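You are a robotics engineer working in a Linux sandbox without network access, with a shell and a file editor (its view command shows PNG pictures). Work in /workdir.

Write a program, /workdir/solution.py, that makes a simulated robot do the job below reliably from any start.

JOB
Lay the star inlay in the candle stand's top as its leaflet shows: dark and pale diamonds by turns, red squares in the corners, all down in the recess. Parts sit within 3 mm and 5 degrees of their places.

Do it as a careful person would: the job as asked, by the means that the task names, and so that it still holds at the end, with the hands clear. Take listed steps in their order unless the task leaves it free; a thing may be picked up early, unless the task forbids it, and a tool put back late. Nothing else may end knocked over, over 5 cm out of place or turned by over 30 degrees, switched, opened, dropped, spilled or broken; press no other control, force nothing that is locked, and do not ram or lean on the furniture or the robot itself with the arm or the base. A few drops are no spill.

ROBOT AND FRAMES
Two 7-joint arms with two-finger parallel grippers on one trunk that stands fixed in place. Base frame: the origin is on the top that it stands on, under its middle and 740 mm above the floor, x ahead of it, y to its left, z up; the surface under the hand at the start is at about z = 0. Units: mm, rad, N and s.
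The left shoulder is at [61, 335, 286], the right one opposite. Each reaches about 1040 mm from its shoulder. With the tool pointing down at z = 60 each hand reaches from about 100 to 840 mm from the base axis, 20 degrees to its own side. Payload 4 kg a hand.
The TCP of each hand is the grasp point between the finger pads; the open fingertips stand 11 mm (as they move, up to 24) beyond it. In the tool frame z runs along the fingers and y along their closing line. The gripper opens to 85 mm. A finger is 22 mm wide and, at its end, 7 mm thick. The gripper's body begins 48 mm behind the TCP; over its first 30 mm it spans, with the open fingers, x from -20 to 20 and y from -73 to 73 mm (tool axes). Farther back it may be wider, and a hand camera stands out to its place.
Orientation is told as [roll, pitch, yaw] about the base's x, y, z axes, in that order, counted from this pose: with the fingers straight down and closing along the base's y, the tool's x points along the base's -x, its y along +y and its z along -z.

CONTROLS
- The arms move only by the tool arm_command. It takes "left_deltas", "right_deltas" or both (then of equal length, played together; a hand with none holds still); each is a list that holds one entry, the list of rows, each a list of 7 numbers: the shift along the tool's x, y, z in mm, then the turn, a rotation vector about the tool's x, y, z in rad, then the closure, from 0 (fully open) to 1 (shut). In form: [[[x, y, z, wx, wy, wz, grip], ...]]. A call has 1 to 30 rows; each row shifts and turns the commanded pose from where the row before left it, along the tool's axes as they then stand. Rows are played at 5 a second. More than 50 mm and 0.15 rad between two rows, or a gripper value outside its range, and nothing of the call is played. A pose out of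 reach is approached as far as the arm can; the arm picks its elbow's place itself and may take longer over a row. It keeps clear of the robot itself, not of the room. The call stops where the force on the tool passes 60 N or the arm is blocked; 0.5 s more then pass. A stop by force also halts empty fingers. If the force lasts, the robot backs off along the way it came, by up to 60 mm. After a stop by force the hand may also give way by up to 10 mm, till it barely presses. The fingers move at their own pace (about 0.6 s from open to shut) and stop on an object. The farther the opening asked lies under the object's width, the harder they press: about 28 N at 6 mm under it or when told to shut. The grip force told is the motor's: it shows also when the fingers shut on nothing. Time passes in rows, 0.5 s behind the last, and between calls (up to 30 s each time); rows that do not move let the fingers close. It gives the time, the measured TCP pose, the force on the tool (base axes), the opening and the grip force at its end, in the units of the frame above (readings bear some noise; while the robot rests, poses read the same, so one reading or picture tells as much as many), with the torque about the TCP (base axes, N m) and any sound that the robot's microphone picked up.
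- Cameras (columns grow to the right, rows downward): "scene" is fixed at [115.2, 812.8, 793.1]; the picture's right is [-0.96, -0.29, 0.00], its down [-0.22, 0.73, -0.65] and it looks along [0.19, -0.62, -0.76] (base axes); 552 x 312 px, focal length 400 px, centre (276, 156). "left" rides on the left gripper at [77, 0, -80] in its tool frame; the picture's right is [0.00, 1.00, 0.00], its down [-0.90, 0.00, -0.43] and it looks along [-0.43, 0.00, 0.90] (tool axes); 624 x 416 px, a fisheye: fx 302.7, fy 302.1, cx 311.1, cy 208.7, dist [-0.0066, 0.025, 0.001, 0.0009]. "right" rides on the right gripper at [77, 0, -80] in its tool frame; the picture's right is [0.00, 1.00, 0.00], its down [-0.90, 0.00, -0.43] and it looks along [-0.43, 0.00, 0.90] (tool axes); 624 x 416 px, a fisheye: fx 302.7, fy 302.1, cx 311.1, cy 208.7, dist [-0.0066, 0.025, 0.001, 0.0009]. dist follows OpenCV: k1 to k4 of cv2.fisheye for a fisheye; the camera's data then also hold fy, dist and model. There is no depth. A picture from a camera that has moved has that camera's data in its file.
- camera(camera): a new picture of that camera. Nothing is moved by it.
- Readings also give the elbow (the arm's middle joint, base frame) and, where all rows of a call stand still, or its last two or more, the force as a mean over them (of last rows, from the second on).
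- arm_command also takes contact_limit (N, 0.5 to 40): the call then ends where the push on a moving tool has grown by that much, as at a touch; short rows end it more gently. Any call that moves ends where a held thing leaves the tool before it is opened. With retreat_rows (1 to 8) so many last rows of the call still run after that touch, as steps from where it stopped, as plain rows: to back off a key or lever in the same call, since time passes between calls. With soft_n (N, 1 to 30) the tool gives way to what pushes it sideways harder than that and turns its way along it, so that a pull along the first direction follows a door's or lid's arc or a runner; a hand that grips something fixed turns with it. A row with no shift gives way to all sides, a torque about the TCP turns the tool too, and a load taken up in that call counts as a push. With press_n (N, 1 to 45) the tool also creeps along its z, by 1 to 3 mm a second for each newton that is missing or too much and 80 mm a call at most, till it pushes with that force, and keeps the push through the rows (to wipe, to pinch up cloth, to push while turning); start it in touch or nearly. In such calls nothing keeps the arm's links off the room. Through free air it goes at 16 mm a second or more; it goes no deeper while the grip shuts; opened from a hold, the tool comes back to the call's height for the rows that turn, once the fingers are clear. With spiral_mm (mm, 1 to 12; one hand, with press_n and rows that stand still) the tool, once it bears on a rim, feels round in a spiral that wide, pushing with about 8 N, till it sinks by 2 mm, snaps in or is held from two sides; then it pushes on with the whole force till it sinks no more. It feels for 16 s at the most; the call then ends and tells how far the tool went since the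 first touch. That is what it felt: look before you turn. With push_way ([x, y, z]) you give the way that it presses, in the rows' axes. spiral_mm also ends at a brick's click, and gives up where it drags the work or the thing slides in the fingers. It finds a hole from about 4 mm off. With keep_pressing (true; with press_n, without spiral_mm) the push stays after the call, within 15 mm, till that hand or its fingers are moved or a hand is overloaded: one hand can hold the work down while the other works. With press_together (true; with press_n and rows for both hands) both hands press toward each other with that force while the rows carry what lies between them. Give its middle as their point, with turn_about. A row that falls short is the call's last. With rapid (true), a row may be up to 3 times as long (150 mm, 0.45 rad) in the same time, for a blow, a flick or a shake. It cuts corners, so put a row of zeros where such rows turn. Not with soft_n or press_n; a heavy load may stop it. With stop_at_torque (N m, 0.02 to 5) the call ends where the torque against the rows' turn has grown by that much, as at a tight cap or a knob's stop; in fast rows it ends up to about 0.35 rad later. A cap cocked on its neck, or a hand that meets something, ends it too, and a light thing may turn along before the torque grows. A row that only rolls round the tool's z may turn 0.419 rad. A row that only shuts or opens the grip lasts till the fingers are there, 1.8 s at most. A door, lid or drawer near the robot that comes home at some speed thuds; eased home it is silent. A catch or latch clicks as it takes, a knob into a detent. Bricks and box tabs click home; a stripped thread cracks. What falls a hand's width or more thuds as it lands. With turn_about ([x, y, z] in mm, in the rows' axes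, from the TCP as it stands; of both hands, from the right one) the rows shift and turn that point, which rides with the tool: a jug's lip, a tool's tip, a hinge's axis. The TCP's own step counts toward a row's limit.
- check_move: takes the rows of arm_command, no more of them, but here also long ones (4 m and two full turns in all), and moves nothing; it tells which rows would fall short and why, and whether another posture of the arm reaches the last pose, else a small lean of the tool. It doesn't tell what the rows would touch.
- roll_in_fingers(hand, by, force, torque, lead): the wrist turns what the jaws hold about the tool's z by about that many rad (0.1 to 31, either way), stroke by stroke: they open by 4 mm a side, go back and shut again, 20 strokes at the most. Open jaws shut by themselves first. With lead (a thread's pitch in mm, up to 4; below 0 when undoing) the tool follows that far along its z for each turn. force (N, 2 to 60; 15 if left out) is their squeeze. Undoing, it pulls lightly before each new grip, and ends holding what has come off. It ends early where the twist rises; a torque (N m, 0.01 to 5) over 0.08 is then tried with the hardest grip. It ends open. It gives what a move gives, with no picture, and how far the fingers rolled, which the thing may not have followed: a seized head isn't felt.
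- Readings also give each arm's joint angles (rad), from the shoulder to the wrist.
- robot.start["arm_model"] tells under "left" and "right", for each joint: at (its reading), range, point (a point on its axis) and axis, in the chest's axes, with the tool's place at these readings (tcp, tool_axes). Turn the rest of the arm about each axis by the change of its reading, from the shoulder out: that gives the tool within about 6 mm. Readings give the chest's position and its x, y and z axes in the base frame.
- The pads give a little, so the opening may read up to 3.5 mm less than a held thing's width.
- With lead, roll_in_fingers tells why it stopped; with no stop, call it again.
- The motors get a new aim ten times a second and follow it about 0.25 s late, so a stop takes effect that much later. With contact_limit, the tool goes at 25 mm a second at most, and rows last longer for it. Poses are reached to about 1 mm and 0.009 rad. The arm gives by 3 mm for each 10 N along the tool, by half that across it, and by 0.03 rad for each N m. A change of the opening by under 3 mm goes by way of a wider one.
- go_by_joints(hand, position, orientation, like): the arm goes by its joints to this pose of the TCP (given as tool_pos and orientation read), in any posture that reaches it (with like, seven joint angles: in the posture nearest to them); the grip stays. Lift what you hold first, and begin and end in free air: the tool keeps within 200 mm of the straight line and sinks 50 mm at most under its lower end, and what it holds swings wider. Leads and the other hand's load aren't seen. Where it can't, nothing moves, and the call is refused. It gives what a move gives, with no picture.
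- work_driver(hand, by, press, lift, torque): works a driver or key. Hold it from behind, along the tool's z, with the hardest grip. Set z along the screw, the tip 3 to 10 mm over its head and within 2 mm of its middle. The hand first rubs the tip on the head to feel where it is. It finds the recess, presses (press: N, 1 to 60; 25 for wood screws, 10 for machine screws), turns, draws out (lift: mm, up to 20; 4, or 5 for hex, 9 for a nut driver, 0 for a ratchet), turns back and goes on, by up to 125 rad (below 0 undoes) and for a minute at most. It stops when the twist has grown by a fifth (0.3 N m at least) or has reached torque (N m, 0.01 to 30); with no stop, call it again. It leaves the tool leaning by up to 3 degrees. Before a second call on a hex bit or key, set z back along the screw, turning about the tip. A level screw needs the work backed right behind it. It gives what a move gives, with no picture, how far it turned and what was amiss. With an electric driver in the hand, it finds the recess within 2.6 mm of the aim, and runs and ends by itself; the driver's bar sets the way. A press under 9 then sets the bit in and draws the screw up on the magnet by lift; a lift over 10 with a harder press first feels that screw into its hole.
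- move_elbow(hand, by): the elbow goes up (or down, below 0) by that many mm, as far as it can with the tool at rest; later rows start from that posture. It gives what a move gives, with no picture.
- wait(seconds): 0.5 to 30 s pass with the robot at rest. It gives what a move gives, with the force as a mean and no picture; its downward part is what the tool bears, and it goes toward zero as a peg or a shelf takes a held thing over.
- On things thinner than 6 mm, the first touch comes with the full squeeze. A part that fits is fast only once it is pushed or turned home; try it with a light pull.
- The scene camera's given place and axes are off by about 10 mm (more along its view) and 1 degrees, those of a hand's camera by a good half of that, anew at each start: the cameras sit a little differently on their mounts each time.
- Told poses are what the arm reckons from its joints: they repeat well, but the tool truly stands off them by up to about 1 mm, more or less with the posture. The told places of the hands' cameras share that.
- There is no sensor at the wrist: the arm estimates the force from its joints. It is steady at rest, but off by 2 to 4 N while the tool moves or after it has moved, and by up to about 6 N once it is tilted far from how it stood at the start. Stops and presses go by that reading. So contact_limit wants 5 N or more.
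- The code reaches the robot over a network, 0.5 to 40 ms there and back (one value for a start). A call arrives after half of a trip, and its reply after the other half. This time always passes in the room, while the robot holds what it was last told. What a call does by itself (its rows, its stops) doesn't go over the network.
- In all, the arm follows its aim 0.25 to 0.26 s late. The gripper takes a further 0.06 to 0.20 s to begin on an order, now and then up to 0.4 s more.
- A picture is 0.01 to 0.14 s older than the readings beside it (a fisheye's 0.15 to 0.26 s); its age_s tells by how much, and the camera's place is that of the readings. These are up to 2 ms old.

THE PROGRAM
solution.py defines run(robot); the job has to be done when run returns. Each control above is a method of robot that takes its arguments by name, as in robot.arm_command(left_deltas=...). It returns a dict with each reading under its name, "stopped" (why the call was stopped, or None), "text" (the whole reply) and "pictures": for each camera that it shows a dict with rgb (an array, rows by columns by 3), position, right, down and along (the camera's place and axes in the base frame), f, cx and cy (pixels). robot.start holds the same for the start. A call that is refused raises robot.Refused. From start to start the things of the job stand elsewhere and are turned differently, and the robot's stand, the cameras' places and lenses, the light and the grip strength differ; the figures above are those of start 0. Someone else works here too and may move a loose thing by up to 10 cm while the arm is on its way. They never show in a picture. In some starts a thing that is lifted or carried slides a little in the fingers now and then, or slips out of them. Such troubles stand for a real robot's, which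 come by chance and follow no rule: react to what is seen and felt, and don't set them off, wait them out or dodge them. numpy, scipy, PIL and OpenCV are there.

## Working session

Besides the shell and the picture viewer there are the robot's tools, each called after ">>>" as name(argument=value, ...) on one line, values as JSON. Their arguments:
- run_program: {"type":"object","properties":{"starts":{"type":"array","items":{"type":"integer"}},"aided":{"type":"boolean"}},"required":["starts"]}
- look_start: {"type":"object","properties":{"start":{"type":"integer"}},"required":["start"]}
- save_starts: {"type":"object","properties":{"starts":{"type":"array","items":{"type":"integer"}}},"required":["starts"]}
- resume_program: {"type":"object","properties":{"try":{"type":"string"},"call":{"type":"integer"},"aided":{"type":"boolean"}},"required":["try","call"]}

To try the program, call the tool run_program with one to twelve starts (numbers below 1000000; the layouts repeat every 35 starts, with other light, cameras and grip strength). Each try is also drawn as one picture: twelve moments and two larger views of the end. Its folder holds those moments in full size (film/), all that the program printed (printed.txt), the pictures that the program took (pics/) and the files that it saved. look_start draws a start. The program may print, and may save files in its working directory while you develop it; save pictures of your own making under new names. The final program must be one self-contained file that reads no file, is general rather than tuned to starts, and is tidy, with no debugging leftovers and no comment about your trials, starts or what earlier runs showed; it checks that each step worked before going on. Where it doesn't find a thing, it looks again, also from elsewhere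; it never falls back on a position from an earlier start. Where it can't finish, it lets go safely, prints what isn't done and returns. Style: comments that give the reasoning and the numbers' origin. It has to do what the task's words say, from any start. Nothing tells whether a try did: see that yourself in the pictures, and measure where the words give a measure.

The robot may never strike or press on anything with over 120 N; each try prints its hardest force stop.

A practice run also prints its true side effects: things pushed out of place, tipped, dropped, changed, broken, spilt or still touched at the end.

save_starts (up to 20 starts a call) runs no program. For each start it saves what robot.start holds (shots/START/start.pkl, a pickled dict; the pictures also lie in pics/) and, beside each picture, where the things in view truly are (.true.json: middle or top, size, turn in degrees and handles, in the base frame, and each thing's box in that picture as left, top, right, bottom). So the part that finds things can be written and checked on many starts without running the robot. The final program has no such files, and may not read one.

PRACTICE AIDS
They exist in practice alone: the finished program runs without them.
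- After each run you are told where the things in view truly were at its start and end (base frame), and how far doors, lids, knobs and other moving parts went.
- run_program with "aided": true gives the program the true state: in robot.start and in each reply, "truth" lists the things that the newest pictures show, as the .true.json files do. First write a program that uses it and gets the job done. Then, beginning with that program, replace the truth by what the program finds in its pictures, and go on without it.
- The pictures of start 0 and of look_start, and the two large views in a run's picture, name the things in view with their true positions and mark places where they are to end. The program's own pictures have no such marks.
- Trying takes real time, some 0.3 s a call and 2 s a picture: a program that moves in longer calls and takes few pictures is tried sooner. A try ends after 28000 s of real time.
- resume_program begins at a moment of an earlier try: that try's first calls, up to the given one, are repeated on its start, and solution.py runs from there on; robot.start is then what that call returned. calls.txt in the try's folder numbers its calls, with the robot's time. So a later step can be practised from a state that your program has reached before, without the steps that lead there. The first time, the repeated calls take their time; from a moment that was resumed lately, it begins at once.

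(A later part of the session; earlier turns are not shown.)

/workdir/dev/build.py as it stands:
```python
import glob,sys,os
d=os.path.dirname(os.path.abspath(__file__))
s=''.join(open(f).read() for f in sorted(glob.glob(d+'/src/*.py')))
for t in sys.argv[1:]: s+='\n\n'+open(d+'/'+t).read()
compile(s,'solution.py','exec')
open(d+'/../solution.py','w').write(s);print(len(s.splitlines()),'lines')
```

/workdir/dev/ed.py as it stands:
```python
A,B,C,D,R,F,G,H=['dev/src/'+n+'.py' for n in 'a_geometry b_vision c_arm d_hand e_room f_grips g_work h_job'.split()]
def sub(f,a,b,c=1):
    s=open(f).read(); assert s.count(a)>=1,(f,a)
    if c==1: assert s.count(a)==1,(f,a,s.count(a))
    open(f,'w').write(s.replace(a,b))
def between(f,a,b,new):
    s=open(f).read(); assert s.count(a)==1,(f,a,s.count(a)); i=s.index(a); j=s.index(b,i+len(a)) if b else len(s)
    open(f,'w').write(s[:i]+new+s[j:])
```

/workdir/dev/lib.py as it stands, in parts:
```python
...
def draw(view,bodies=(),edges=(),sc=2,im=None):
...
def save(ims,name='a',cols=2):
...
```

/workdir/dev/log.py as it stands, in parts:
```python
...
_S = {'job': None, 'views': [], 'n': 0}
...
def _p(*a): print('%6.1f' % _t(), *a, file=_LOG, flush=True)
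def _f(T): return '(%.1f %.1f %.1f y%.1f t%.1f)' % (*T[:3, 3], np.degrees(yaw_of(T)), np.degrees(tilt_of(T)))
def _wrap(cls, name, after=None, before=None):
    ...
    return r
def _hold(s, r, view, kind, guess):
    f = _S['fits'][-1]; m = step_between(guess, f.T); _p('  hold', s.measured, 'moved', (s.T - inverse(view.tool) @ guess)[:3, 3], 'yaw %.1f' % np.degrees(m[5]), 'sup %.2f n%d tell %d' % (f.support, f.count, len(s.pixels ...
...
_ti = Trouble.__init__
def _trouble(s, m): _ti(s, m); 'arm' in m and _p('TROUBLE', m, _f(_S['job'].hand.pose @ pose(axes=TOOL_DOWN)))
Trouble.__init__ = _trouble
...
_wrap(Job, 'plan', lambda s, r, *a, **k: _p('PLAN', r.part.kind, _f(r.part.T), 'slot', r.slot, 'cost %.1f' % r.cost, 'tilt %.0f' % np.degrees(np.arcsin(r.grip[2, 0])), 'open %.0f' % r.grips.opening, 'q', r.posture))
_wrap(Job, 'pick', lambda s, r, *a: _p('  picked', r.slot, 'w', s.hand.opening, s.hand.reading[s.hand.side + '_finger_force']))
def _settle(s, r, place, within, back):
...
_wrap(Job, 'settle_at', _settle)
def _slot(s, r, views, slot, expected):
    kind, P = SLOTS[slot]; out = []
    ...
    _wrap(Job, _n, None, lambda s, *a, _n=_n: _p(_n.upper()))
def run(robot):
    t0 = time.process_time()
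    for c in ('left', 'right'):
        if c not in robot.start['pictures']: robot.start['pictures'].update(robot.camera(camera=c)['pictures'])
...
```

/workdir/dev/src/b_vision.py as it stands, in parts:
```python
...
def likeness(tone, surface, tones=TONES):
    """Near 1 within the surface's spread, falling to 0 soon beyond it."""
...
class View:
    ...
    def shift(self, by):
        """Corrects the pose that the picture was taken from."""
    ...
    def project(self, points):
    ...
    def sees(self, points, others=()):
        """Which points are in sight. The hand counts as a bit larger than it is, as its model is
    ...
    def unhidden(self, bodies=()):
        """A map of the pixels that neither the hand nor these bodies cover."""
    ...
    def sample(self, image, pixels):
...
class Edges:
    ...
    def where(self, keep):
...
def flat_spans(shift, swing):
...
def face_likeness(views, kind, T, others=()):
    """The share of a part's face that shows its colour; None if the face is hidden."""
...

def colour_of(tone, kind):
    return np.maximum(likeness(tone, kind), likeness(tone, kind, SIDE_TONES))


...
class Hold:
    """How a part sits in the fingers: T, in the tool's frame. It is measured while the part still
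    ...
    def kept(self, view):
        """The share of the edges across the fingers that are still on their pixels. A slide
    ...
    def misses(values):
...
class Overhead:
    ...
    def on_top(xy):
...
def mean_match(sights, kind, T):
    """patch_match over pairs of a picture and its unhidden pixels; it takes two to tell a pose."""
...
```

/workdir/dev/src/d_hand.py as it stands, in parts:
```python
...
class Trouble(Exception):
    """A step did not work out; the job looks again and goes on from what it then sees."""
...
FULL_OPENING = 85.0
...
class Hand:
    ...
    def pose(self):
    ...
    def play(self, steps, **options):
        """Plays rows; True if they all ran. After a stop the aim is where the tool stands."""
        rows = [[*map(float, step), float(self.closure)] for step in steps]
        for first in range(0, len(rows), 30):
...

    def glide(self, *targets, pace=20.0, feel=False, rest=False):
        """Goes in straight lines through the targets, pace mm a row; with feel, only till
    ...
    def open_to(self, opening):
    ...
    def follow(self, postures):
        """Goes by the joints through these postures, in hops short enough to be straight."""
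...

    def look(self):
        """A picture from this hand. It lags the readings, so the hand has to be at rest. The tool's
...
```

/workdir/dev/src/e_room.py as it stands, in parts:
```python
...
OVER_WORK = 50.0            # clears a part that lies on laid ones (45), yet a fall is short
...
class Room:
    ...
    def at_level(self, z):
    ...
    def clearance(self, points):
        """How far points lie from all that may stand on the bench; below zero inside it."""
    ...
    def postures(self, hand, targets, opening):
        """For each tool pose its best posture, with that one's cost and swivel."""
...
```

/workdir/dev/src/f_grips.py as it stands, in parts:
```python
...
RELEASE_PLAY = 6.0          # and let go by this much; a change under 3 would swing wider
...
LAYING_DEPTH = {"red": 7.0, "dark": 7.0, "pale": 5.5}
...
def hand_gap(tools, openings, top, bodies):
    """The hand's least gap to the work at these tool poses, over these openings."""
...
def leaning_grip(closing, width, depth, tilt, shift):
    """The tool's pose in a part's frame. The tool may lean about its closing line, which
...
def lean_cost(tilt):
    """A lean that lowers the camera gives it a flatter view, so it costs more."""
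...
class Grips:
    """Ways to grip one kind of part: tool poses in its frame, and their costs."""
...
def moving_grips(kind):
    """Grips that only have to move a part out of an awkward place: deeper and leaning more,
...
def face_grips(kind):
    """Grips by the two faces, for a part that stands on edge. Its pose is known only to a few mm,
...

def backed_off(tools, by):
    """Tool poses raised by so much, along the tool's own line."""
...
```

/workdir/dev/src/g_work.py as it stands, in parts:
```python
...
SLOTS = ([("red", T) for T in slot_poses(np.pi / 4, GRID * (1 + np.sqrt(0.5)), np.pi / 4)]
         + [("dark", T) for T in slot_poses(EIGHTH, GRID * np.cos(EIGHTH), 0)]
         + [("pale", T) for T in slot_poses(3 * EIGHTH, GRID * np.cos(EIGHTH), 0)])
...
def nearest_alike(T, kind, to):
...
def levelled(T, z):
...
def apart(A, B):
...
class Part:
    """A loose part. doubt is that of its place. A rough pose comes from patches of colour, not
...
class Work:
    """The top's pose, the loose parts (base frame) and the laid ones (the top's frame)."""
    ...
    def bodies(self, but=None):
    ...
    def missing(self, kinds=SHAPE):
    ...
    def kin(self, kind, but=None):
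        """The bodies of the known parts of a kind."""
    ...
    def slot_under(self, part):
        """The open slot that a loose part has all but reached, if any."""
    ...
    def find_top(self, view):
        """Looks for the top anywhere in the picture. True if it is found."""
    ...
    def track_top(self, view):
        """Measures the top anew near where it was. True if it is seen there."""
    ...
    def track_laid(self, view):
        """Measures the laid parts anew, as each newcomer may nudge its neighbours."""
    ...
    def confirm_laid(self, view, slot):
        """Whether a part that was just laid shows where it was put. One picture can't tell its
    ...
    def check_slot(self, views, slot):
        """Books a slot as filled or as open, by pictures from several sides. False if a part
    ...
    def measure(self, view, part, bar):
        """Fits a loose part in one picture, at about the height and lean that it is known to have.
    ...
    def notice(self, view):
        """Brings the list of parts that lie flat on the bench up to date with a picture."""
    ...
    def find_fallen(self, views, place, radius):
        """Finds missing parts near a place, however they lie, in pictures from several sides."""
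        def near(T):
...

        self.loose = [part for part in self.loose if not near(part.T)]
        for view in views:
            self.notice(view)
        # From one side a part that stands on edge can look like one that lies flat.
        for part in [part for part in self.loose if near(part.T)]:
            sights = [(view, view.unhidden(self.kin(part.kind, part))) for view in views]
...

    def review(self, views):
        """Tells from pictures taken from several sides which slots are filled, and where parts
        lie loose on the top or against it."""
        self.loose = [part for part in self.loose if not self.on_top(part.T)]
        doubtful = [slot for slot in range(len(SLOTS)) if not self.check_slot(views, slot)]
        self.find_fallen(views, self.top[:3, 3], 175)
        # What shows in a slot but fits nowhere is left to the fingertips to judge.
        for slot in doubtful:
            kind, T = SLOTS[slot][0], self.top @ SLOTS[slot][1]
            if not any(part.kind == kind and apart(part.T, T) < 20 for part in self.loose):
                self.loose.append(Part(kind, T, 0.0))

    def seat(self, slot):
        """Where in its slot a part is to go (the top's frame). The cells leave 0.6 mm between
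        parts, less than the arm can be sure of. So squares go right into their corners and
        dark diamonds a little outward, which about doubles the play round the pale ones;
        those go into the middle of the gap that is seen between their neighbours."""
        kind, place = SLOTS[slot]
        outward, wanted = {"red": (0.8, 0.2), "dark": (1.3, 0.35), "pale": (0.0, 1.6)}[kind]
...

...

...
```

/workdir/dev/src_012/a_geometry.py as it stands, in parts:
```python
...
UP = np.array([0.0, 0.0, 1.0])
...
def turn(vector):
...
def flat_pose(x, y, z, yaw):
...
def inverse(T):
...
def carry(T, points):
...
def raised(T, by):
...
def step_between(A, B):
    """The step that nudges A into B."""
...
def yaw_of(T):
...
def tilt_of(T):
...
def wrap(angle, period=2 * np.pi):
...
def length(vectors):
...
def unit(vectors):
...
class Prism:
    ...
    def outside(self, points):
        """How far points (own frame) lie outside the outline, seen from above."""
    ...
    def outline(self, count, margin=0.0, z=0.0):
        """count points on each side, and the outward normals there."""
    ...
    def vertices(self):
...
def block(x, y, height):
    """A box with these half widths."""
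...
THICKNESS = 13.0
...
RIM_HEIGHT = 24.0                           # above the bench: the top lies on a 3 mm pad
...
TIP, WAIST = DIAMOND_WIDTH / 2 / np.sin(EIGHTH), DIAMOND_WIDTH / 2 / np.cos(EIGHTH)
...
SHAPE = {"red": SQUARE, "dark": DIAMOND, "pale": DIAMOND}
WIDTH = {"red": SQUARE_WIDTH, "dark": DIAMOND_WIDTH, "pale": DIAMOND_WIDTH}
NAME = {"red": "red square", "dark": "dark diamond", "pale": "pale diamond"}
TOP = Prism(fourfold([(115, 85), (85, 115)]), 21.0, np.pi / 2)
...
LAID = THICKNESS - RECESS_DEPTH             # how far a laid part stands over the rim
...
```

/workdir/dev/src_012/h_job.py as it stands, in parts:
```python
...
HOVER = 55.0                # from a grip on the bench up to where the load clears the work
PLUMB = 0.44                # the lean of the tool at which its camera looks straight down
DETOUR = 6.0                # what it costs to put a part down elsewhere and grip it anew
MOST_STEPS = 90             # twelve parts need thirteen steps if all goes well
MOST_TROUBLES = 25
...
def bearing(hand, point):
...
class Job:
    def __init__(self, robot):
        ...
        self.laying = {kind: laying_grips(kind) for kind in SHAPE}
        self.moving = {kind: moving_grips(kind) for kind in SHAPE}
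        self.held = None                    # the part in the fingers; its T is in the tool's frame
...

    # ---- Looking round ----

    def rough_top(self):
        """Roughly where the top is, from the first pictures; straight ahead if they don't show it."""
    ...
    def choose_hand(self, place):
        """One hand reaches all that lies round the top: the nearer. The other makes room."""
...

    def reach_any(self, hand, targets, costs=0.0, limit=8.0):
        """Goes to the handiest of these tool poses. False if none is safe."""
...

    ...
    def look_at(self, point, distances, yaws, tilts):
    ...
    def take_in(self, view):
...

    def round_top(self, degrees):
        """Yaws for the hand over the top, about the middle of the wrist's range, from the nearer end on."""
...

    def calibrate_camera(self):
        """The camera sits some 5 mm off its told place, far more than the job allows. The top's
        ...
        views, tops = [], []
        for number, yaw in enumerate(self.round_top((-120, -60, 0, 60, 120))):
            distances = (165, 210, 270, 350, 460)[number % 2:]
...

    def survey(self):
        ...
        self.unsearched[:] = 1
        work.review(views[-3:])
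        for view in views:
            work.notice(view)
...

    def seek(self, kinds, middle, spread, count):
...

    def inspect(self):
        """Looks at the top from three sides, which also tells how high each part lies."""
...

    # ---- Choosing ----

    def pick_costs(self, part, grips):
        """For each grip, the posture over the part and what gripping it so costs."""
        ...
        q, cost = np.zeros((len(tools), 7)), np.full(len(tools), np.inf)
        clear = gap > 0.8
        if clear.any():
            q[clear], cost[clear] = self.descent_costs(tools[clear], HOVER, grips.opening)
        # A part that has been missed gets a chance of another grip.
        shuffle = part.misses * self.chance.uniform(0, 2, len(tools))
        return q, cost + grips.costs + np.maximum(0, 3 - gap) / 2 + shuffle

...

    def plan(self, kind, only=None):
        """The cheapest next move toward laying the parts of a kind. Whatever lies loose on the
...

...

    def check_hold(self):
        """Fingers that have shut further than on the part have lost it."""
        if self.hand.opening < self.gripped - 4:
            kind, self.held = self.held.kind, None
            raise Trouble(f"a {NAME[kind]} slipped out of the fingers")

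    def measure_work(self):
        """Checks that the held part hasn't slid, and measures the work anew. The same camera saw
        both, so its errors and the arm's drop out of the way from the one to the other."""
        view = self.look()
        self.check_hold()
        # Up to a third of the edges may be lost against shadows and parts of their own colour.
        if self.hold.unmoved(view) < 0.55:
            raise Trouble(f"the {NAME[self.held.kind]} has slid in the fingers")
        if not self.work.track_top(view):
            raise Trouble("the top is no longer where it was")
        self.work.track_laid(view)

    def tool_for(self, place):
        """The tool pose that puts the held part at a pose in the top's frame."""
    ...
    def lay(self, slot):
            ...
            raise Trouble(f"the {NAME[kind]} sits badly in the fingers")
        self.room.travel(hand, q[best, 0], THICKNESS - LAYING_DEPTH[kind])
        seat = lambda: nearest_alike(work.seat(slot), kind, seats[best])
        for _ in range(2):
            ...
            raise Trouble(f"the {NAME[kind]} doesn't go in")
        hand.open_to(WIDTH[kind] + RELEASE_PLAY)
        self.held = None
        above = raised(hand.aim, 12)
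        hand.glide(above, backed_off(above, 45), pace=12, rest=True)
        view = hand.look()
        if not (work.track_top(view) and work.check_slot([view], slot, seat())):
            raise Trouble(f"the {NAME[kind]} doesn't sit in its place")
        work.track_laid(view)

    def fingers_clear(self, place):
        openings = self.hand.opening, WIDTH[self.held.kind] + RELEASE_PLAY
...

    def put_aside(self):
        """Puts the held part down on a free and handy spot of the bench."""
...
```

```bash
cd /workdir; python3 - <<'E'
exec(open('dev/ed.py').read())
sub(G,'''        self.loose = [part for part in self.loose if not near(part.T)]
        for view in views:''','''        self.loose = [part for part in self.loose if not near(part.T) or tilt_of(part.T) < 0.05]
        for view in views:''')
sub(G,'''        for part in [part for part in self.loose if near(part.T)]:''','''        for part in [part for part in self.loose if near(part.T) and not self.on_top(part.T)]:''')
between(G,'    def review(self','    def seat(','''    def review(self, views):
        """Tells from pictures taken from several sides which slots are filled, and where parts
        lie loose on the top or against it."""
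        self.loose = [part for part in self.loose if not self.on_top(part.T)]
        before = dict(self.laid)
        for slot in range(len(SLOTS)):
            self.check_slot(views, slot)
        self.find_fallen(views, self.top[:3, 3], 175)
        # A laid part may have been taken for gone because a fallen one hides it. One that shows
        # in its slot but fits nowhere counts as loose, and is left to the fingertips to judge.
        for slot, T in before.items():
            kind = SLOTS[slot][0]
            if slot not in self.laid and not any(apart(own, self.top @ T) < 20 for _, own in self.kin(kind)):
                self.laid[slot] = T
                if not self.check_slot(views, slot):
                    self.loose.append(Part(kind, self.top @ T, 0.0))

''')
sub(F,'''def backed_off(''','''def touches():
    """Tool poses that set the shut fingertips' lowest edge on a point of a part's face, and their
    costs. A diamond has the most room for them along its length."""
    ways = list(itertools.product(np.arange(0, 6.2, np.pi / 4), np.radians((0, -15, 15, 30))))
    return Grips([leaning_grip((np.sin(yaw), np.cos(yaw)), 0, 0, tilt, 11 * np.sign(tilt)) for yaw, tilt in ways],
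                 [lean_cost(tilt) + abs(np.sin(yaw)) / 2 for yaw, tilt in ways], 0.0, 0.0)


def backed_off(''')
sub(H,'''MOST_STEPS = 90''','''HOPELESS = 60.0             # a plan that costs more than this is not tried
PRESS = 10.0                # N on a part's face; enough to drag it, and far from marking wood
MOST_STEPS = 120''')
between(H,'        self.moving = {kind','    # ---- Looking round','''        self.moving = {kind: moving_grips(kind) + face_grips(kind) for kind in SHAPE}
        self.held = None                    # the part in the fingers; its T is in the tool's frame
        self.gripped, self.hold = 0.0, None     # the opening at which they met it, and its Hold
        self.across = []                    # where between the pads the squares' middles sat
        self.mishaps, self.examined = [], 0     # places where a part was missed or lost
        self.unsearched = np.ones(self.room.height.shape)
        self.chance = np.random.default_rng(0)

    # ---- Getting about ----

    def rise(self):
        """Straight up, if the hand is down among the work."""
        hand = self.hand
        tips = hand.aim[2, 3] + 24 * hand.aim[2, 2]
        if tips < OVER_WORK:
            above = raised(hand.aim, 12)
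            hand.glide(above, backed_off(above, OVER_WORK - tips), pace=12)

    def travel(self, hand, posture):
        """Takes a hand to a posture, by a way on which it and its load clear the work and the room."""
        self.rise()
        load = 0 if self.held is None else carry(self.held.T, SHAPE[self.held.kind].vertices())[:, 2].max()
        hand.follow(self.room.way(hand, hand.joints, posture, hand.opening, OVER_WORK + np.clip(load - 24, 0, 15)))

    def reach_any(self, hand, targets, costs=0.0, limit=8.0):
        """Goes to the handiest of these tool poses. False if none is safe."""
        q, cost, _ = self.room.postures(hand, targets, hand.opening)
        total = np.where(cost < limit, cost + costs + np.abs(q - hand.joints).max(1) / 3, np.inf)
        for best in np.argsort(total)[:3]:
            if np.isfinite(total[best]):
                try:
                    self.travel(hand, q[best])
                    return True
                except NoWay:
                    continue
        return False

''')
s=open(H).read(); i=s.rindex('    def reach_any('); j=s.index('    def look(self)'); open(H,'w').write(s[:i]+s[j:])
between(H,'    def round_top(','    def calibrate_camera','''    def yaws_round(self, point, degrees):
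        """Yaws for the hand over a point, about the middle of the wrist's range, from the nearer end on."""
        middle = bearing(self.hand, point) + np.pi
        return middle + np.radians(degrees) * (1 if wrap(yaw_of(self.hand.aim) - np.pi - middle) < 0 else -1)

''')
sub(H,"enumerate(self.round_top((-120, -60, 0, 60, 120)))","enumerate(self.yaws_round(work.top[:3, 3], (-120, -60, 0, 60, 120)))")
sub(H,'''        work.review(views[-3:])
''','')
between(H,'    def inspect(self)','    # ---- Choosing','''    def look_round(self, point, nearest):
        """Pictures of a point from three sides, which also tell how high things lie there."""
        self.rise()
        self.hand.open_to(FULL_OPENING)
        views = [self.look_at(point, nearest * np.array([1, 1.25, 1.65, 2.3]), yaw + np.array([0, 0.25, -0.25]),
                              (-0.1, 0.1, PLUMB))
                 for yaw in self.yaws_round(point, (-100, 0, 100) + self.chance.uniform(-12, 12, 3))]
        return [view for view in views if view is not None]

    def inspect(self):
        """Finds out what lies in and on the top."""
        work = self.work
        views, tops = self.look_round(work.top[:3, 3], 200), []
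        if len(views) < 2:
            raise Trouble("there is too little room to look at the top")
        for view in views:
            if not work.track_top(view):
                self.find_top(work.top[:3, 3])
                raise Trouble("the top is no longer where it was")
            tops.append(work.top)
        # The top itself is the best measure of where each picture was taken from.
        for view, top in zip(views, tops):
            view.shift(work.top @ inverse(top))
        work.review(views)
        for view in views:
            self.take_in(view)

    def examine(self, place):
        """Finds out what lies round a place of the bench where a part was lost."""
        views = self.look_round(np.r_[place[:2], 0], 240)
        if len(views) > 1:
            self.work.find_fallen(views, place, 130)
        for view in views:
            self.take_in(view)

''')
sub(H,'''    def pick_costs(self''','''    def misses(self, part):
        return sum(length(place[:2] - part.T[:2, 3]) < 20 for place in self.mishaps)

    def pick_costs(self''')
sub(H,'''        # A part that has been missed gets a chance of another grip.
        shuffle = part.misses * self.chance.uniform(0, 2, len(tools))''','''        # A part that has been missed more than once gets a chance of another grip.
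        shuffle = max(0, self.misses(part) - 1) * self.chance.uniform(0, 2, len(tools))''')
sub(H,"        clear = gap > 0.8\n","        clear = (gap > 0.8) & (tools[:, 2, 2] < -0.5)\n")
between(H,'    def plan(self','    def check_hold(','''    def plan(self, parts):
        """The cheapest next move with one of these parts."""
        kind = self.next_kind()
        slots = [slot for slot in range(len(SLOTS)) if SLOTS[slot][0] == kind and slot not in self.work.laid]
        fitting = [part for part in parts if part.kind == kind and tilt_of(part.T) < 0.02]
        plans = self.plan_laying(fitting, slots) if fitting else []
        if not plans or min(plan.cost for plan in plans) > DETOUR + 2:
            plans += self.plan_moving(parts)
        return min(plans, key=lambda plan: plan.cost + self.misses(plan.part))

    # ---- Handling ----

    def measure_anew(self, view, part):
        """The part may have been moved meanwhile, and from close by it is seen far better."""
        work = self.work
        fit = work.measure(view, part, 0.6)
        if fit is None:
            work.loose.remove(part)
            work.notice(view)
            raise Trouble(f"a {NAME[part.kind]} is no longer where it was")
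        part.T, part.doubt = nearest_alike(fit.T, part.kind, part.T), 0.0
        work.notice(view)
        self.take_in(view)

    def approach(self, plan):
        """Brings the open hand over a part; gives the plan that holds for it as seen from there."""
        hand, work, part = self.hand, self.work, plan.part
        # A costly grip may bring the arm near something. Looks from a safe distance come first
        # then; they bear out the part, and show how much room there is round it.
        while plan.cost - DETOUR * (plan.slot is None) > 4 and part.looks < 2 and not work.on_top(part.T):
            part.looks += 1
            yaws = self.chance.uniform(0, 6.2) + np.array([0, 0.5, -0.5, 1, -1, 1.6, -1.6])
            view = self.look_at(part.T[:3, 3], (200, 260, 330, 460), yaws, (PLUMB, 0.2))
            if view is not None and not part.rough:
                self.measure_anew(view, part)
                plan = self.plan([part])
        for _ in range(4):
            if plan.cost > HOPELESS:
                raise Trouble(f"the hand can't get at a {NAME[part.kind]}")
            self.rise()
            hand.open_to(plan.grips.opening)
            self.travel(hand, plan.posture)
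            if part.rough:
                return plan
            before = part.T
            self.measure_anew(hand.look(), part)
            miss = step_between(before, part.T)
            gap = hand_gap((part.T @ plan.grip)[None], (plan.grips.width, plan.grips.opening),
                           work.top, work.bodies(but=part))[0]
            if length(miss[:3]) < 12 and length(miss[3:]) < 0.2 and gap > 0.5:
                return plan
            plan = self.plan([part])
        raise Trouble(f"a {NAME[part.kind]} can't be measured")

    def grip(self, plan):
        """Goes down on the part and takes it."""
        hand, part = self.hand, plan.part
        tool, part.doubt = part.T @ plan.grip, np.inf
        above = raised(tool, 15)
        if not (hand.glide(backed_off(above, 12)) and hand.glide(above, tool, pace=3, feel=True)):
            raise Trouble(f"the fingers met something on their way to a {NAME[part.kind]}")
        hand.open_to(plan.grips.width - 10)
        # The pads give by up to 3.5; a diamond taken by its tips turns a little instead.
        if not -5 < hand.opening - plan.grips.width < 3:
            hand.open_to(plan.grips.opening)
            raise Trouble(f"the fingers missed a {NAME[part.kind]}")
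        self.work.loose = [each for each in self.work.loose if each is not part]
        self.held, self.gripped, lying, part.T = part, hand.opening, part.T, inverse(hand.pose) @ part.T
        if plan.slot is None:
            return
        # The fingers hide little of a square's sides, so the squares tell where the pads centre a part.
        across = np.median(self.across) if self.across and part.kind != "red" else None
        self.hold = Hold(hand.look(), part.kind, lying, across)
        if not self.hold.measured:
            plan.slot = None
            return
        part.T = self.hold.T
        if part.kind == "red":
            self.across.append(part.T[1, 3])

    def fetch(self, plan):
        """Takes a part to its slot or, if it can't be laid as it is gripped, to a handier spot."""
        hand, place = self.hand, plan.part.T[:3, 3]
        try:
            plan = self.approach(plan)
            self.grip(plan)
        except Trouble:
            self.mishaps.append(place)
            raise
        above = raised(hand.aim, 15)
        hand.glide(above, backed_off(above, HOVER - 15), pace=12, rest=True)
        self.check_hold()
        if plan.slot is None:
            self.put_aside()
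        else:
            self.lay(plan.slot)

    def holds(self):
        """Fingers that have shut further than on the part have lost it."""
        if self.held is not None and self.hand.opening < self.gripped - 4:
            self.held = None
            self.mishaps.append(self.hand.pose[:3, 3])
        return self.held is not None

''')
between(H,'    def check_hold(','    def tool_for(','''    def check_hold(self):
        name = NAME[self.held.kind]
        if not self.holds():
            raise Trouble(f"a {name} slipped out of the fingers")

    def measure_work(self):
        """Checks that the held part hasn't slid, and measures the work anew. The same camera saw
        both, so its errors and the arm's drop out of the way from the one to the other."""
        view = self.look()
        self.check_hold()
        if not self.work.track_top(view):
            self.work.find_top(view)
            raise Trouble("the top is no longer where it was")
        if self.hold.kept(view) < 0.22:
            raise Trouble(f"a {NAME[self.held.kind]} has slid in the fingers")
        self.work.track_laid(view)

''')
sub(H,"        self.room.travel(hand, q[best, 0], THICKNESS - LAYING_DEPTH[kind])\n","        self.travel(hand, q[best, 0])\n")
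between(H,'''        hand.open_to(WIDTH[kind] + RELEASE_PLAY)
        self.held = None''','    def fingers_clear','''        hand.open_to(WIDTH[kind] + RELEASE_PLAY)
        self.held, work.laid[slot] = None, seat()
        above = raised(hand.aim, 12)
        hand.glide(above, backed_off(above, 45), pace=12, rest=True)
        view = hand.look()
        if not (work.track_top(view) and work.confirm_laid(view, slot)):
            raise Trouble(f"a {NAME[kind]} may not sit in its place")
        work.track_laid(view)

''')
between(H,'    def put_aside(',None,'''    def free_spots(self):
        """The best spots of the bench to put a part down on, and what each costs."""
        hand, work = self.hand, self.work
        spots = self.room.at_level(THICKNESS / 2)[::4, ::4].reshape(-1, 3)
        free = np.minimum(self.room.clearance(spots), TOP.outside(carry(inverse(work.top), spots)) - 10)
        for place in [T[:3, 3] for _, T in work.bodies()] + self.mishaps[-3:]:
            free = np.minimum(free, length((spots - place)[:, :2]) - TIP)
        away = length(spots[:, :2] - hand.chain.shoulder[:2])
        costs = ((np.maximum(0, 85 - free) / 15) ** 2 + (np.maximum(0, np.abs(away - 420) - 120) / 40) ** 2
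                 + length(spots - hand.aim[:3, 3]) / 300 + self.chance.uniform(0, 0.5, len(spots)))
        chosen = [spot for spot in np.argsort(costs)[:30] if free[spot] > TIP + 10]
        if not chosen:
            raise Trouble("there is no free spot on the bench")
        return spots[chosen] * (1, 1, 0), costs[chosen]

    def put_aside(self):
        """Puts the held part down on a free and handy spot of the bench. One that is held by its
        faces is let go at 45 degrees, twice the lean at which it tips over, and falls flat."""
        hand, work, part = self.hand, self.work, self.held
        by_faces = abs(part.T[1, 2]) > 0.7
        rest = pose(axes=turn(by_faces * np.pi / 4 * unit(np.cross(UP, part.T[2, :3]))))
        rest = raised(rest, (5.0 if by_faces else 0.5) - carry(rest, SHAPE[part.kind].vertices())[:, 2].min())
        spots, costs = self.free_spots()
        yaws = np.arange(0, 6.2, np.pi / 6)
        places = np.array([flat_pose(*spot, yaw) @ rest for spot in spots for yaw in yaws])
        tools, opening = places @ inverse(part.T), min(hand.opening + 14, FULL_OPENING)
        q, cost = self.descent_costs(tools, HOVER, opening)
        cost += np.repeat(costs, len(yaws)) + np.abs(q - hand.joints).max(1) / 3
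        cost += 100 * (hand_gap(raised(tools, 3), (opening,), work.top, work.bodies()) < 1)
        best = cost.argmin()
        if cost[best] > HOPELESS:
            raise Trouble("there is no handy spot on the bench")
        spot = spots[best // len(yaws)]
        self.travel(hand, q[best])
        view = self.look()
        self.check_hold()
        if not shows_bench(view, spot, TIP):
            self.mishaps.append(spot)
            raise Trouble("a spot of the bench is no longer free")
        above = backed_off(tools[best], 15)
        hand.glide(backed_off(above, 10))
        hand.glide(above, tools[best], pace=2, feel=True)
        self.check_hold()
        hand.open_to(opening)
        self.held = None
        hand.glide(above, backed_off(above, HOVER - 15), pace=12, rest=True)
        if by_faces:
            self.examine(spot)
        else:
            work.loose.append(Part(part.kind, levelled(places[best], THICKNESS)))
            work.notice(hand.look())

    def coax(self, part, goal):
        """Drags a part that lies on the top toward a pose in the top's frame, with the shut fingertips
        on its face, and stirs it there so that it drops past whatever it is caught on. Gives how
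        far the face then is over that of a laid part, at the spot that was highest."""
        hand, work, ways = self.hand, self.work, touches()
        lying, corners = inverse(work.top) @ part.T, SHAPE[part.kind].vertices()[:4]
        heights = carry(lying, corners)[:, 2]
        spot = carry(lying, 0.3 * corners[heights.argmax()] * (np.ptp(heights) > 1.5))
        face = flat_pose(*spot, yaw_of(lying))
        q, cost = self.descent_costs(work.top @ face @ ways.poses, 40, 0.0)
        best = (cost + ways.costs + np.abs(q - hand.joints).max(1) / 3).argmin()
        if cost[best] > HOPELESS:
            raise Trouble(f"the hand can't get at a {NAME[part.kind]}")
        self.rise()
        hand.open_to(0)
        self.travel(hand, q[best])
        if not work.track_top(hand.look()):
            raise Trouble("the top is no longer where it was")
        tool = work.top @ face @ ways.poses[best]
        hand.glide(raised(tool, 16))
        if not hand.glide(raised(tool, LAID - 5 - spot[2]), pace=1.5, feel=True):
            # The stirring is wider than the play in a slot, and ends against the recess's wall.
            drag = carry(nearest_alike(goal, part.kind, lying) @ inverse(lying), spot) - spot
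            angles = np.linspace(0, 4 * np.pi, 17) + np.arctan2(goal[1, 3], goal[0, 3])
            path = np.vstack([np.linspace(0, 1, 2 + int(length(drag) / 1.5))[:, None] * drag,
                              drag + 2.5 * np.c_[np.cos(angles), np.sin(angles), 0 * angles]])
            into_tool = work.top[:3, :3].T @ tool[:3, :3]
            steps = np.diff(path * (1, 1, 0), axis=0) @ into_tool
            hand.play(np.c_[steps, 0 * steps], press_n=PRESS, push_way=(-UP @ into_tool).tolist())
            hand.aim = hand.pose
        return (inverse(work.top) @ hand.pose @ inverse(ways.poses[best]))[2, 3] - LAID

    def clear_top(self, part):
        """Deals with a part that lies loose on the top. One that has all but reached its slot is
        coaxed in; else it is lifted out or, where the fingers find no room, dragged elsewhere."""
        work = self.work
        slot = work.slot_under(part)
        if slot is None or self.misses(part) % 3 == 2:
            plan = self.plan([part])
            if plan.cost < HOPELESS:
                return self.fetch(plan)
        self.mishaps.append(part.T[:3, 3])
        if slot is None:
            lying = levelled(inverse(work.top) @ part.T, LAID)
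            way = unit(self.chance.normal(0, 40, 2) - lying[:2, 3])
            self.coax(part, pose(np.r_[15 * way, 0]) @ lying)
        elif abs(self.coax(part, work.seat(slot))) < 1.5:
            work.laid[slot] = work.seat(slot)
            work.felt.add(slot)
        self.inspect()

    # ---- The whole ----

    def next_kind(self):
        return next((kind for slot, (kind, _) in enumerate(SLOTS) if slot not in self.work.laid), None)

    def recover(self):
        """After trouble: frees the hand, and looks at everything that may have changed."""
        work = self.work
        self.unsearched[:] = 1
        self.hand.play([np.zeros(6)] * 2)
        if self.holds():
            self.put_aside()
        self.inspect()
        kinds, looked = [self.next_kind() or "pale"], []
        for number, place in list(enumerate(self.mishaps))[:-5:-1]:
            if ((number >= self.examined or work.missing(kinds)) and not work.on_top(pose(place), -20)
                    and all(length((place - other)[:2]) > 50 for other in looked)):
                self.examine(place)
                looked.append(place)
        self.examined = len(self.mishaps)
        self.seek(kinds, work.top[:3, 3], 350, 12)
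        if work.missing(kinds):
            work.bar = max(work.bar - 0.06, 0.54)

    def step(self):
        """Does the next thing that is to be done. True once the star is seen to be whole."""
        work, kind = self.work, self.next_kind()
        strays = [part for part in work.loose if work.on_top(part.T)]
        parts = [part for part in work.loose if part.kind == kind]
        if kind is None:
            self.inspect()
            return self.next_kind() is None
        if strays:
            self.clear_top(max(strays, key=lambda part: part.T[2, 3]))
        elif parts:
            self.fetch(self.plan(parts))
        else:
            raise Trouble(f"no {NAME[kind]} is to be seen")
        return False

    def run(self):
        self.choose_hand(self.rough_top())
        troubled, troubles = False, 0
        for _ in range(MOST_STEPS):
            try:
                if not self.hand.calibrated:
                    self.survey()
                elif troubled:
                    self.recover()
                elif self.step():
                    break
                troubled = False
            except Trouble as trouble:
                print(f"Looking again: {trouble}.")
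                troubled, troubles = True, troubles + 1
                if troubles > MOST_TROUBLES:
                    break
        self.finish()

    def finish(self):
        """Lets go of what is still held, lifts the hand clear and tells how far the job got."""
        hand = self.hand
        try:
            if self.holds():
                self.put_aside()
        except Trouble:
            if self.holds():
                hand.glide(raised(hand.aim, -hand.aim[2, 3]), pace=3, feel=True)
                hand.open_to(hand.opening + 10)
        self.rise()
        open_slots = [NAME[kind] for slot, (kind, _) in enumerate(SLOTS) if slot not in self.work.laid]
        print("Not laid: " + ", ".join(open_slots) + "." if open_slots else "The star is laid.")


def run(robot):
    Job(robot).run()
''')
sub(B,'''def colour_of(''','''def shows_bench(view, spot, radius):
    """Whether what is in sight of the ground round a spot is bare."""
    points = spot + np.vstack([share * radius * block(1, 1, 0).outline(5, 0.1)[0] for share in (0.3, 0.65, 1)])
    tone = view.sample(view.tone, view.project(points))[view.sees(points)]
    return (likeness(tone, "bench") + likeness(tone, "pad") < 0.2).sum() <= 0.25 * len(tone)


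def colour_of(''')
sub(D,"        rows = [[*map(float, step), float(self.closure)] for step in steps]","        rows = [[*map(float, step), float(self.closure)] for step in steps]")
E
python3 - <<'E'
exec(open('/workdir/dev/ed.py').read())
Lg='/workdir/dev/log.py'
between(Lg,'def _hold(','_ti = ','''def _hold(s, r, view, kind, guess, across):
    f = _S['fits'][-1]; _p('  hold', s.measured, 'moved', (s.T - inverse(view.tool) @ guess)[:3, 3], 'sup %.2f n%d' % (f.support, f.count), 'at', s.T[:3, 3], 'bias', _S['job'].hand.bias[:3, 3])
_wrap(Hold, '__init__', _hold)
def _kept(s, r, view):
    view.fits.append((s.crosswise.surface, s.crosswise.points, s.crosswise.normals, view.tool @ s.frame, r)); _p('  kept %.2f' % r)
_wrap(Hold, 'kept', _kept)
''')
sub(Lg,"def _trouble(s, m): _ti(s, m); 'arm' in m and _p(","def _trouble(s, m): _ti(s, m); _p(")
sub(Lg,"_wrap(Job, 'pick', lambda s, r, *a: _p('  picked', r.slot,","_wrap(Job, 'grip', lambda s, r, plan: _p('  picked', plan.slot,")
between(Lg,'def _slot(',"def run(",'''def _offs(s, slot):
    kind, P = SLOTS[slot]; out = []
    for f in _S['fits']:
        m = step_between(P, nearest_alike(inverse(s.top) @ f.T, kind, P)); out.append('%s %s s%.2f n%d' % (m[:3], np.degrees(m[3:]).round(1), f.support, f.count))
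    return ' | '.join(out)
def _slot(s, r, views, slot):
    if _S['fits'] or not r: _p('  SLOT', slot, r, slot in s.laid, 'col', face_likeness(views, SLOTS[slot][0], s.top @ SLOTS[slot][1], s.bodies(but=slot)), '|', _offs(s, slot))
_wrap(Work, 'check_slot', _slot, lambda *a: _S.update(fits=[]))
def _pre(s, view, slot):
    _S.update(fits=[]); kind, P = SLOTS[slot]; _S['exp'] = step_between(P, nearest_alike(s.laid[slot], kind, P))
_wrap(Work, 'confirm_laid', lambda s, r, view, slot: _p('  LAID', slot, r, 'exp', _S['exp'][:2], '%.1f' % np.degrees(_S['exp'][5]), '|', _offs(s, slot)), _pre)
_wrap(Work, 'fit_fallen', lambda s, r, views, kind, guess, eye: _p('  fallen', kind, _f(guess), '->', _f(r.T), 's%.2f n%d' % (r.support, r.count)))
_wrap(Work, 'find_fallen', lambda s, r, *a: _p('  FOUND missing', s.missing(), ' '.join('%s%s%s' % (p.kind[0], 'R' * p.rough, _f(p.T)) for p in s.loose if p.rough or s.on_top(p.T) or tilt_of(p.T) > .02)))
_fs = fit_standing
def fit_standing(views, kind, *a):
    r = _fs(views, kind, *a); _p('  standing', kind, '%.2f' % r[0], r[1] is not None and _f(r[1])); return r
_wrap(Job, 'coax', lambda s, r, part, goal: _p('  COAXED %.2f' % r, s.hand.reading[s.hand.side + '_force'], s.hand.reading['text'][:150].replace('\\n', ' ')), lambda s, part, goal: _p('COAX', part.kind, _f(inverse(s.work.top) @ part.T), '->', _f(goal)))
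for _n in ('recover', 'put_aside', 'inspect', 'seek', 'examine'):
    _wrap(Job, _n, None, lambda s, *a, _n=_n: _p(_n.upper(), *(a if _n == 'examine' else ())))
''')
E
cd /workdir; cat > dev/t23.py <<'E'
# offline check of find_fallen on logged views: dir place radius kind views...
from show import *
d=sys.argv[1];L,view=load(d);place=np.r_[float(sys.argv[2]),float(sys.argv[3]),0];kind=sys.argv[4]
w=Work();w.top=L['top'];w.laid=dict(L['laid']);w.loose=[Part(k,T) for k,T in L['loose'] if length(T[:2,3]-place[:2])>40]
views=[view(int(i)) for i in sys.argv[5:]]
t=time.time();print(w.missing());w.find_fallen(views,place,130);print(time.time()-t)
new=[p for p in w.loose if length(p.T[:2,3]-place[:2])<130]
for p in new: print(p.kind,p.rough,p.T[:3,3],np.degrees(tilt_of(p.T)),carry(p.T,[0,0,-6.5]),mean_match([(v,v.unhidden(w.kin(p.kind,p))) for v in views],p.kind,p.T))
save([draw(v,[(SHAPE[p.kind],p.T@pose((0,0,z)),(0,255,255)) for p in new for z in (0,-13)],sc=1) for v in views])
E
PYTHONPATH=dev:$PYTHONPATH python3 dev/t23.py runs/012_start2 396 -81 dark 54 58 59 63
```

```text
['dark']Traceback (most recent call last):
  File "/workdir/dev/t23.py", line 6, in <module>
    t=time.time();print(w.missing());w.find_fallen(views,place,130);print(time.time()-t)
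                                     ~~~~~~~~~~~~~^^^^^^^^^^^^^^^^^
  File "/workdir/dev/src/g_work.py", line 237, in find_fallen
    fit = self.fit_fallen(views, kind, guess, view.camera[:3, 3])
  File "/workdir/dev/src/g_work.py", line 206, in fit_fallen
    levels = levels * self.on_top(guess, 20) + [THICKNESS, 2 * THICKNESS] * (not self.on_top(guess, -20))
             ~~~~~~~^~~~~~~~~~~~~~~~~~~~~~~~
TypeError: can't multiply sequence by non-int of type 'numpy.bool'
```

```bash
cd /workdir; python3 - <<'E'
exec(open('dev/ed.py').read())
between(G,"        levels = [RIM_HEIGHT + LAID","            T = levelled(guess, z)",'''        levels = [RIM_HEIGHT + z for z in (LAID, THICKNESS, LAID + THICKNESS) if self.on_top(guess, 20)]
        levels += [z for z in (THICKNESS, 2 * THICKNESS) if not self.on_top(guess, -20)]
        searches = [flat_spans(6, 0.15), (0, 0, 4, 0.4, 0.25, 0), flat_spans(2, 0.05), (0, 0, 2, 0.15, 0.1, 0)]
        fits = []
        for z in levels + [1.5 * THICKNESS]:
''')
E
PYTHONPATH=dev:$PYTHONPATH python3 dev/t23.py runs/012_start2 396 -81 dark 54 58 59 63
```

```text
['dark']
9.131486415863037
dark True [395.26 -89.46  14.53] 90.77682730578775 [395.57 -82.96  14.62] 0.9911414
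```

View /workdir/view/a.png

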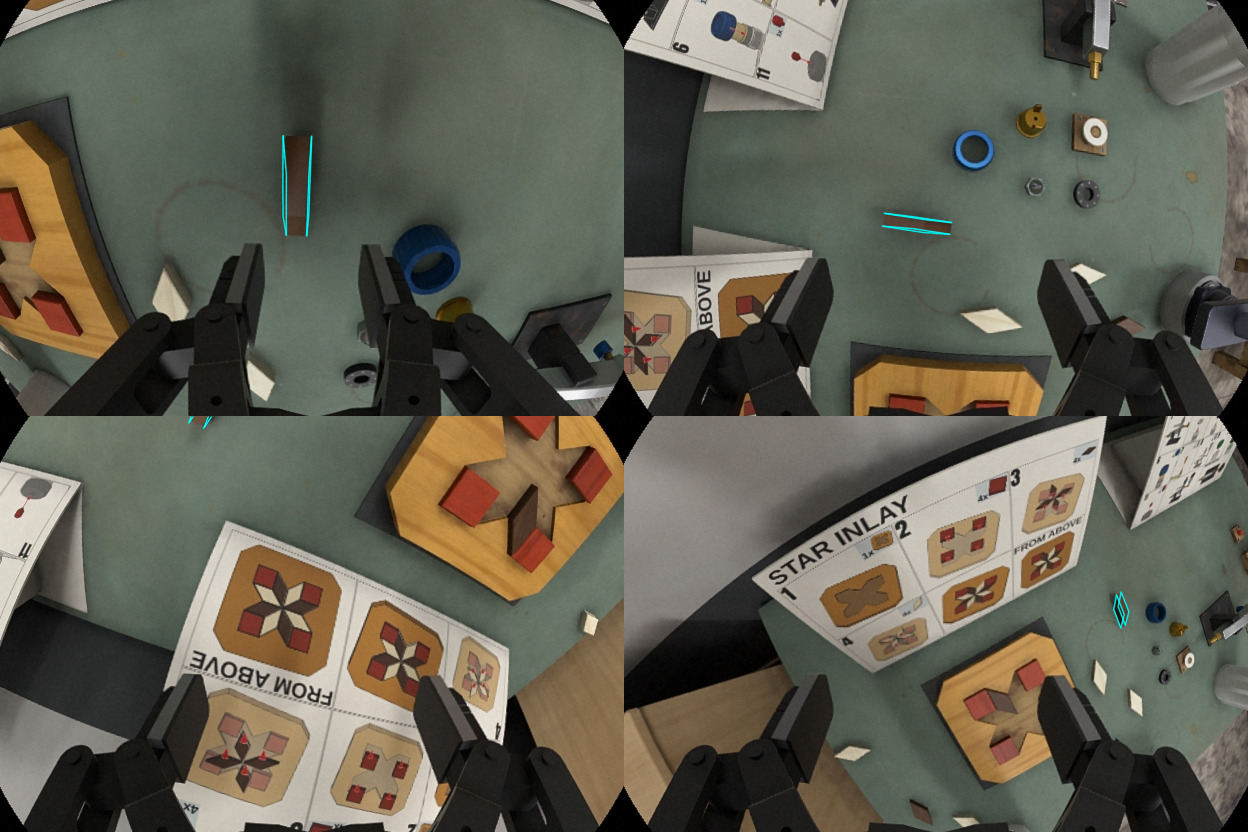

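```bash
cd /workdir; sed -i "s/for c in ('left', 'right'):/for c in ('left', 'right', 'scene'):/" dev/log.py
cat > dev/x_res.py <<'E'
MOST_TROUBLES = 5
def DEV_RUN(job):
    survey = Job.survey
    def s(self):
        seek = Job.seek; Job.seek = lambda *a: None
        survey(self); Job.seek = seek
        if self.work.top[1, 3] < 300 and RES_PLACE: self.mishaps.append(np.array(RES_PLACE))
        self.recover()
    Job.survey = s
    job.run()
RES_PLACE = None
E
python3 dev/build.py log.py x_res.py; sed -n 405,416p runs/012_start19/calls.txt | cut -c1-150; grep -n "slipped\|slid\|no longer" runs/012_start2/printed.txt; tail -2 runs/012_start2/calls.txt | cut -c1-150; grep -n "left the" runs/012_start2/calls.txt | cut -c1-150
```

```text
2322 lines
405 602.8 s camera
406 606.6 s go_by_joints
407 607.5 s arm_command
408 607.5 s camera
409 612.5 s go_by_joints
410 613.5 s arm_command
411 613.5 s camera
116:Looking again: the dark diamond has slid in the fingers.
144:Looking again: the dark diamond has slid in the fingers.
193:Looking again: a dark diamond is no longer where it was.
220:Looking again: a dark diamond is no longer where it was.
302 480.2 s camera
303 481.6 s arm_command
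```

>>> resume_program(try="012_start19", call=411)

```text
start 19: the program ran to its end; ended at 773 s after 102 calls; force stops 0; side effects: none; picture: runs/016_start19/film.png
truly, at the start (base frame, mm): candle stand top middle [340.0, 195.0, 14.0], turned -90.0 degrees; walnut diamond middle [156.0, 457.0, 7.0], turned 117.0 degrees; holly diamond middle [195.0, 379.0, 7.0], turned -7.0 degrees; walnut diamond middle [380.0, 379.0, 7.0], turned -5.0 degrees; holly diamond middle [284.0, 468.0, 7.0], turned 3.0 degrees; walnut diamond middle [258.0, 11.0, 7.0], turned -4.0 degrees; holly diamond middle [148.0, 43.0, 7.0], turned 91.0 degrees; walnut diamond middle [331.0, -32.0, 7.0], turned 86.0 degrees; holly diamond middle [419.0, 24.0, 7.0], turned 5.0 degrees; padauk square middle [425.0, 475.0, 7.0], turned -108.0 degrees; padauk square middle [460.0, 413.0, 7.0], turned -179.0 degrees; padauk square middle [438.0, -46.0, 7.0], turned -79.0 degrees; padauk square middle [427.0, -171.0, 7.0], turned 137.0 degrees; retaining ring middle [347.0, -165.0, 12.0], turned -90.0 degrees; fluid nozzle middle [273.0, -135.0, 11.0], turned -90.0 degrees; inlay leaflet middle [619.0, 202.0, 133.0], turned -92.0 degrees
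truly, at the end (base frame, mm): candle stand top middle [340.0, 196.0, 14.0], turned -90.0 degrees; walnut diamond middle [304.0, 180.0, 26.0], turned 23.0 degrees; holly diamond middle [355.0, 231.0, 26.0], turned -113.0 degrees; walnut diamond middle [325.0, 232.0, 26.0], turned -68.0 degrees; holly diamond middle [305.0, 210.0, 26.0], turned -23.0 degrees; walnut diamond middle [377.0, 211.0, 26.0], turned 22.0 degrees; holly diamond middle [325.0, 160.0, 26.0], turned 67.0 degrees; walnut diamond middle [355.0, 159.0, 26.0], turned 112.0 degrees; holly diamond middle [377.0, 180.0, 27.0], turned -23.0 degrees; padauk square middle [290.0, 247.0, 26.0], turned 0.0 degrees; padauk square middle [392.0, 247.0, 26.0], turned 180.0 degrees; padauk square middle [391.0, 144.0, 26.0], turned -90.0 degrees; padauk square middle [289.0, 145.0, 26.0], turned 90.0 degrees; inlay leaflet middle [633.0, 205.0, 133.0], turned -88.0 degrees; fluid nozzle middle [273.0, -135.0, 11.0], turned -90.0 degrees; air baffle middle [205.0, -135.0, 5.0], turned -90.0 degrees
truly, parts that move: right pull-out support slides from 0 (shut) to 260 (open) mm: 0 at the start, 0 to 0 on the way, 0 at the end
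Looking again: the top is no longer where it was.
Looking again: the top is no longer where it was.
Looking again: the top is no longer where it was.
Looking again: the top is no longer where it was.
Looking again: the top is no longer where it was.
Looking again: the top is no longer where it was.
Not laid: red square, red square, red square, red square, dark diamond, dark diamond, dark diamond, dark diamond, pale diamond, pale diamond, pale diamond, pale diamond.
END t=773 cpu=17 laid 0 views 24
```

```bash
cd /workdir; head -30 runs/016_start19/log.txt; python3 dev/show.py runs/016_start19 0 1 2 3
```

```text
 623.1 HOP off [ 0.34 -0.01  0.35  0.01 -0.    0.    0.01]
 624.0 look 0 tool (353.3 284.2 415.7 y81.6 t25.2) w 85.1
 624.0   find_top True (336.2 193.1 22.1 y-1.0 t0.5)
 628.3 look 1 tool (260.9 167.1 377.7 y19.2 t0.1) w 85.1
 628.3   find_top True (338.4 198.5 21.8 y-1.2 t2.1)
 635.1 look 2 tool (349.1 253.6 127.7 y79.1 t25.1) w 85.1
 635.1   find_top True (337.7 194.5 20.9 y-1.2 t0.5)
 643.2 look 3 tool (323.0 208.2 97.3 y139.0 t0.1) w 85.1
 643.2   find_top False (337.7 194.5 20.9 y-1.2 t0.5)
 643.2 TROUBLE the top is no longer where it was (323.0 208.2 97.3 y139.0 t0.1)
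 650.8 look 4 tool (322.6 260.0 226.0 y105.4 t25.2) w 85.1
 650.8   find_top True (338.1 193.3 21.2 y-1.3 t0.4)
 655.2 look 5 tool (357.4 200.7 97.7 y19.4 t0.3) w 85.1
 655.2   find_top True (340.5 197.2 20.8 y-0.4 t1.0)
 660.6 look 6 tool (351.0 252.2 126.1 y79.4 t25.1) w 85.1
 660.6   find_top True (337.5 194.5 20.8 y-1.1 t0.5)
 668.8 look 7 tool (322.8 208.4 97.6 y139.5 t0.2) w 85.1
 668.8   find_top False (337.5 194.5 20.8 y-1.1 t0.5)
 668.8 TROUBLE the top is no longer where it was (322.8 208.4 97.6 y139.5 t0.2)
 676.9 look 8 tool (333.0 262.3 225.9 y92.1 t25.1) w 85.1
 676.9   find_top True (337.8 193.6 21.3 y-1.3 t0.5)
 681.3 look 9 tool (357.0 200.5 97.6 y19.4 t0.1) w 85.1
 681.3   find_top True (340.5 196.8 20.7 y-0.4 t1.0)
 686.6 look 10 tool (350.8 251.4 126.5 y79.5 t25.2) w 85.1
 686.6   find_top True (337.8 194.4 21.0 y-1.1 t0.4)
 694.8 look 11 tool (322.9 208.2 97.8 y139.3 t0.2) w 85.1
 694.8   find_top False (337.8 194.4 21.0 y-1.1 t0.4)
 694.8 TROUBLE the top is no longer where it was (322.9 208.2 97.8 y139.3 t0.2)
 702.9 look 12 tool (339.6 262.0 225.4 y91.0 t25.0) w 85.1
 702.9   find_top True (337.5 193.9 21.3 y-1.2 t0.4)
```

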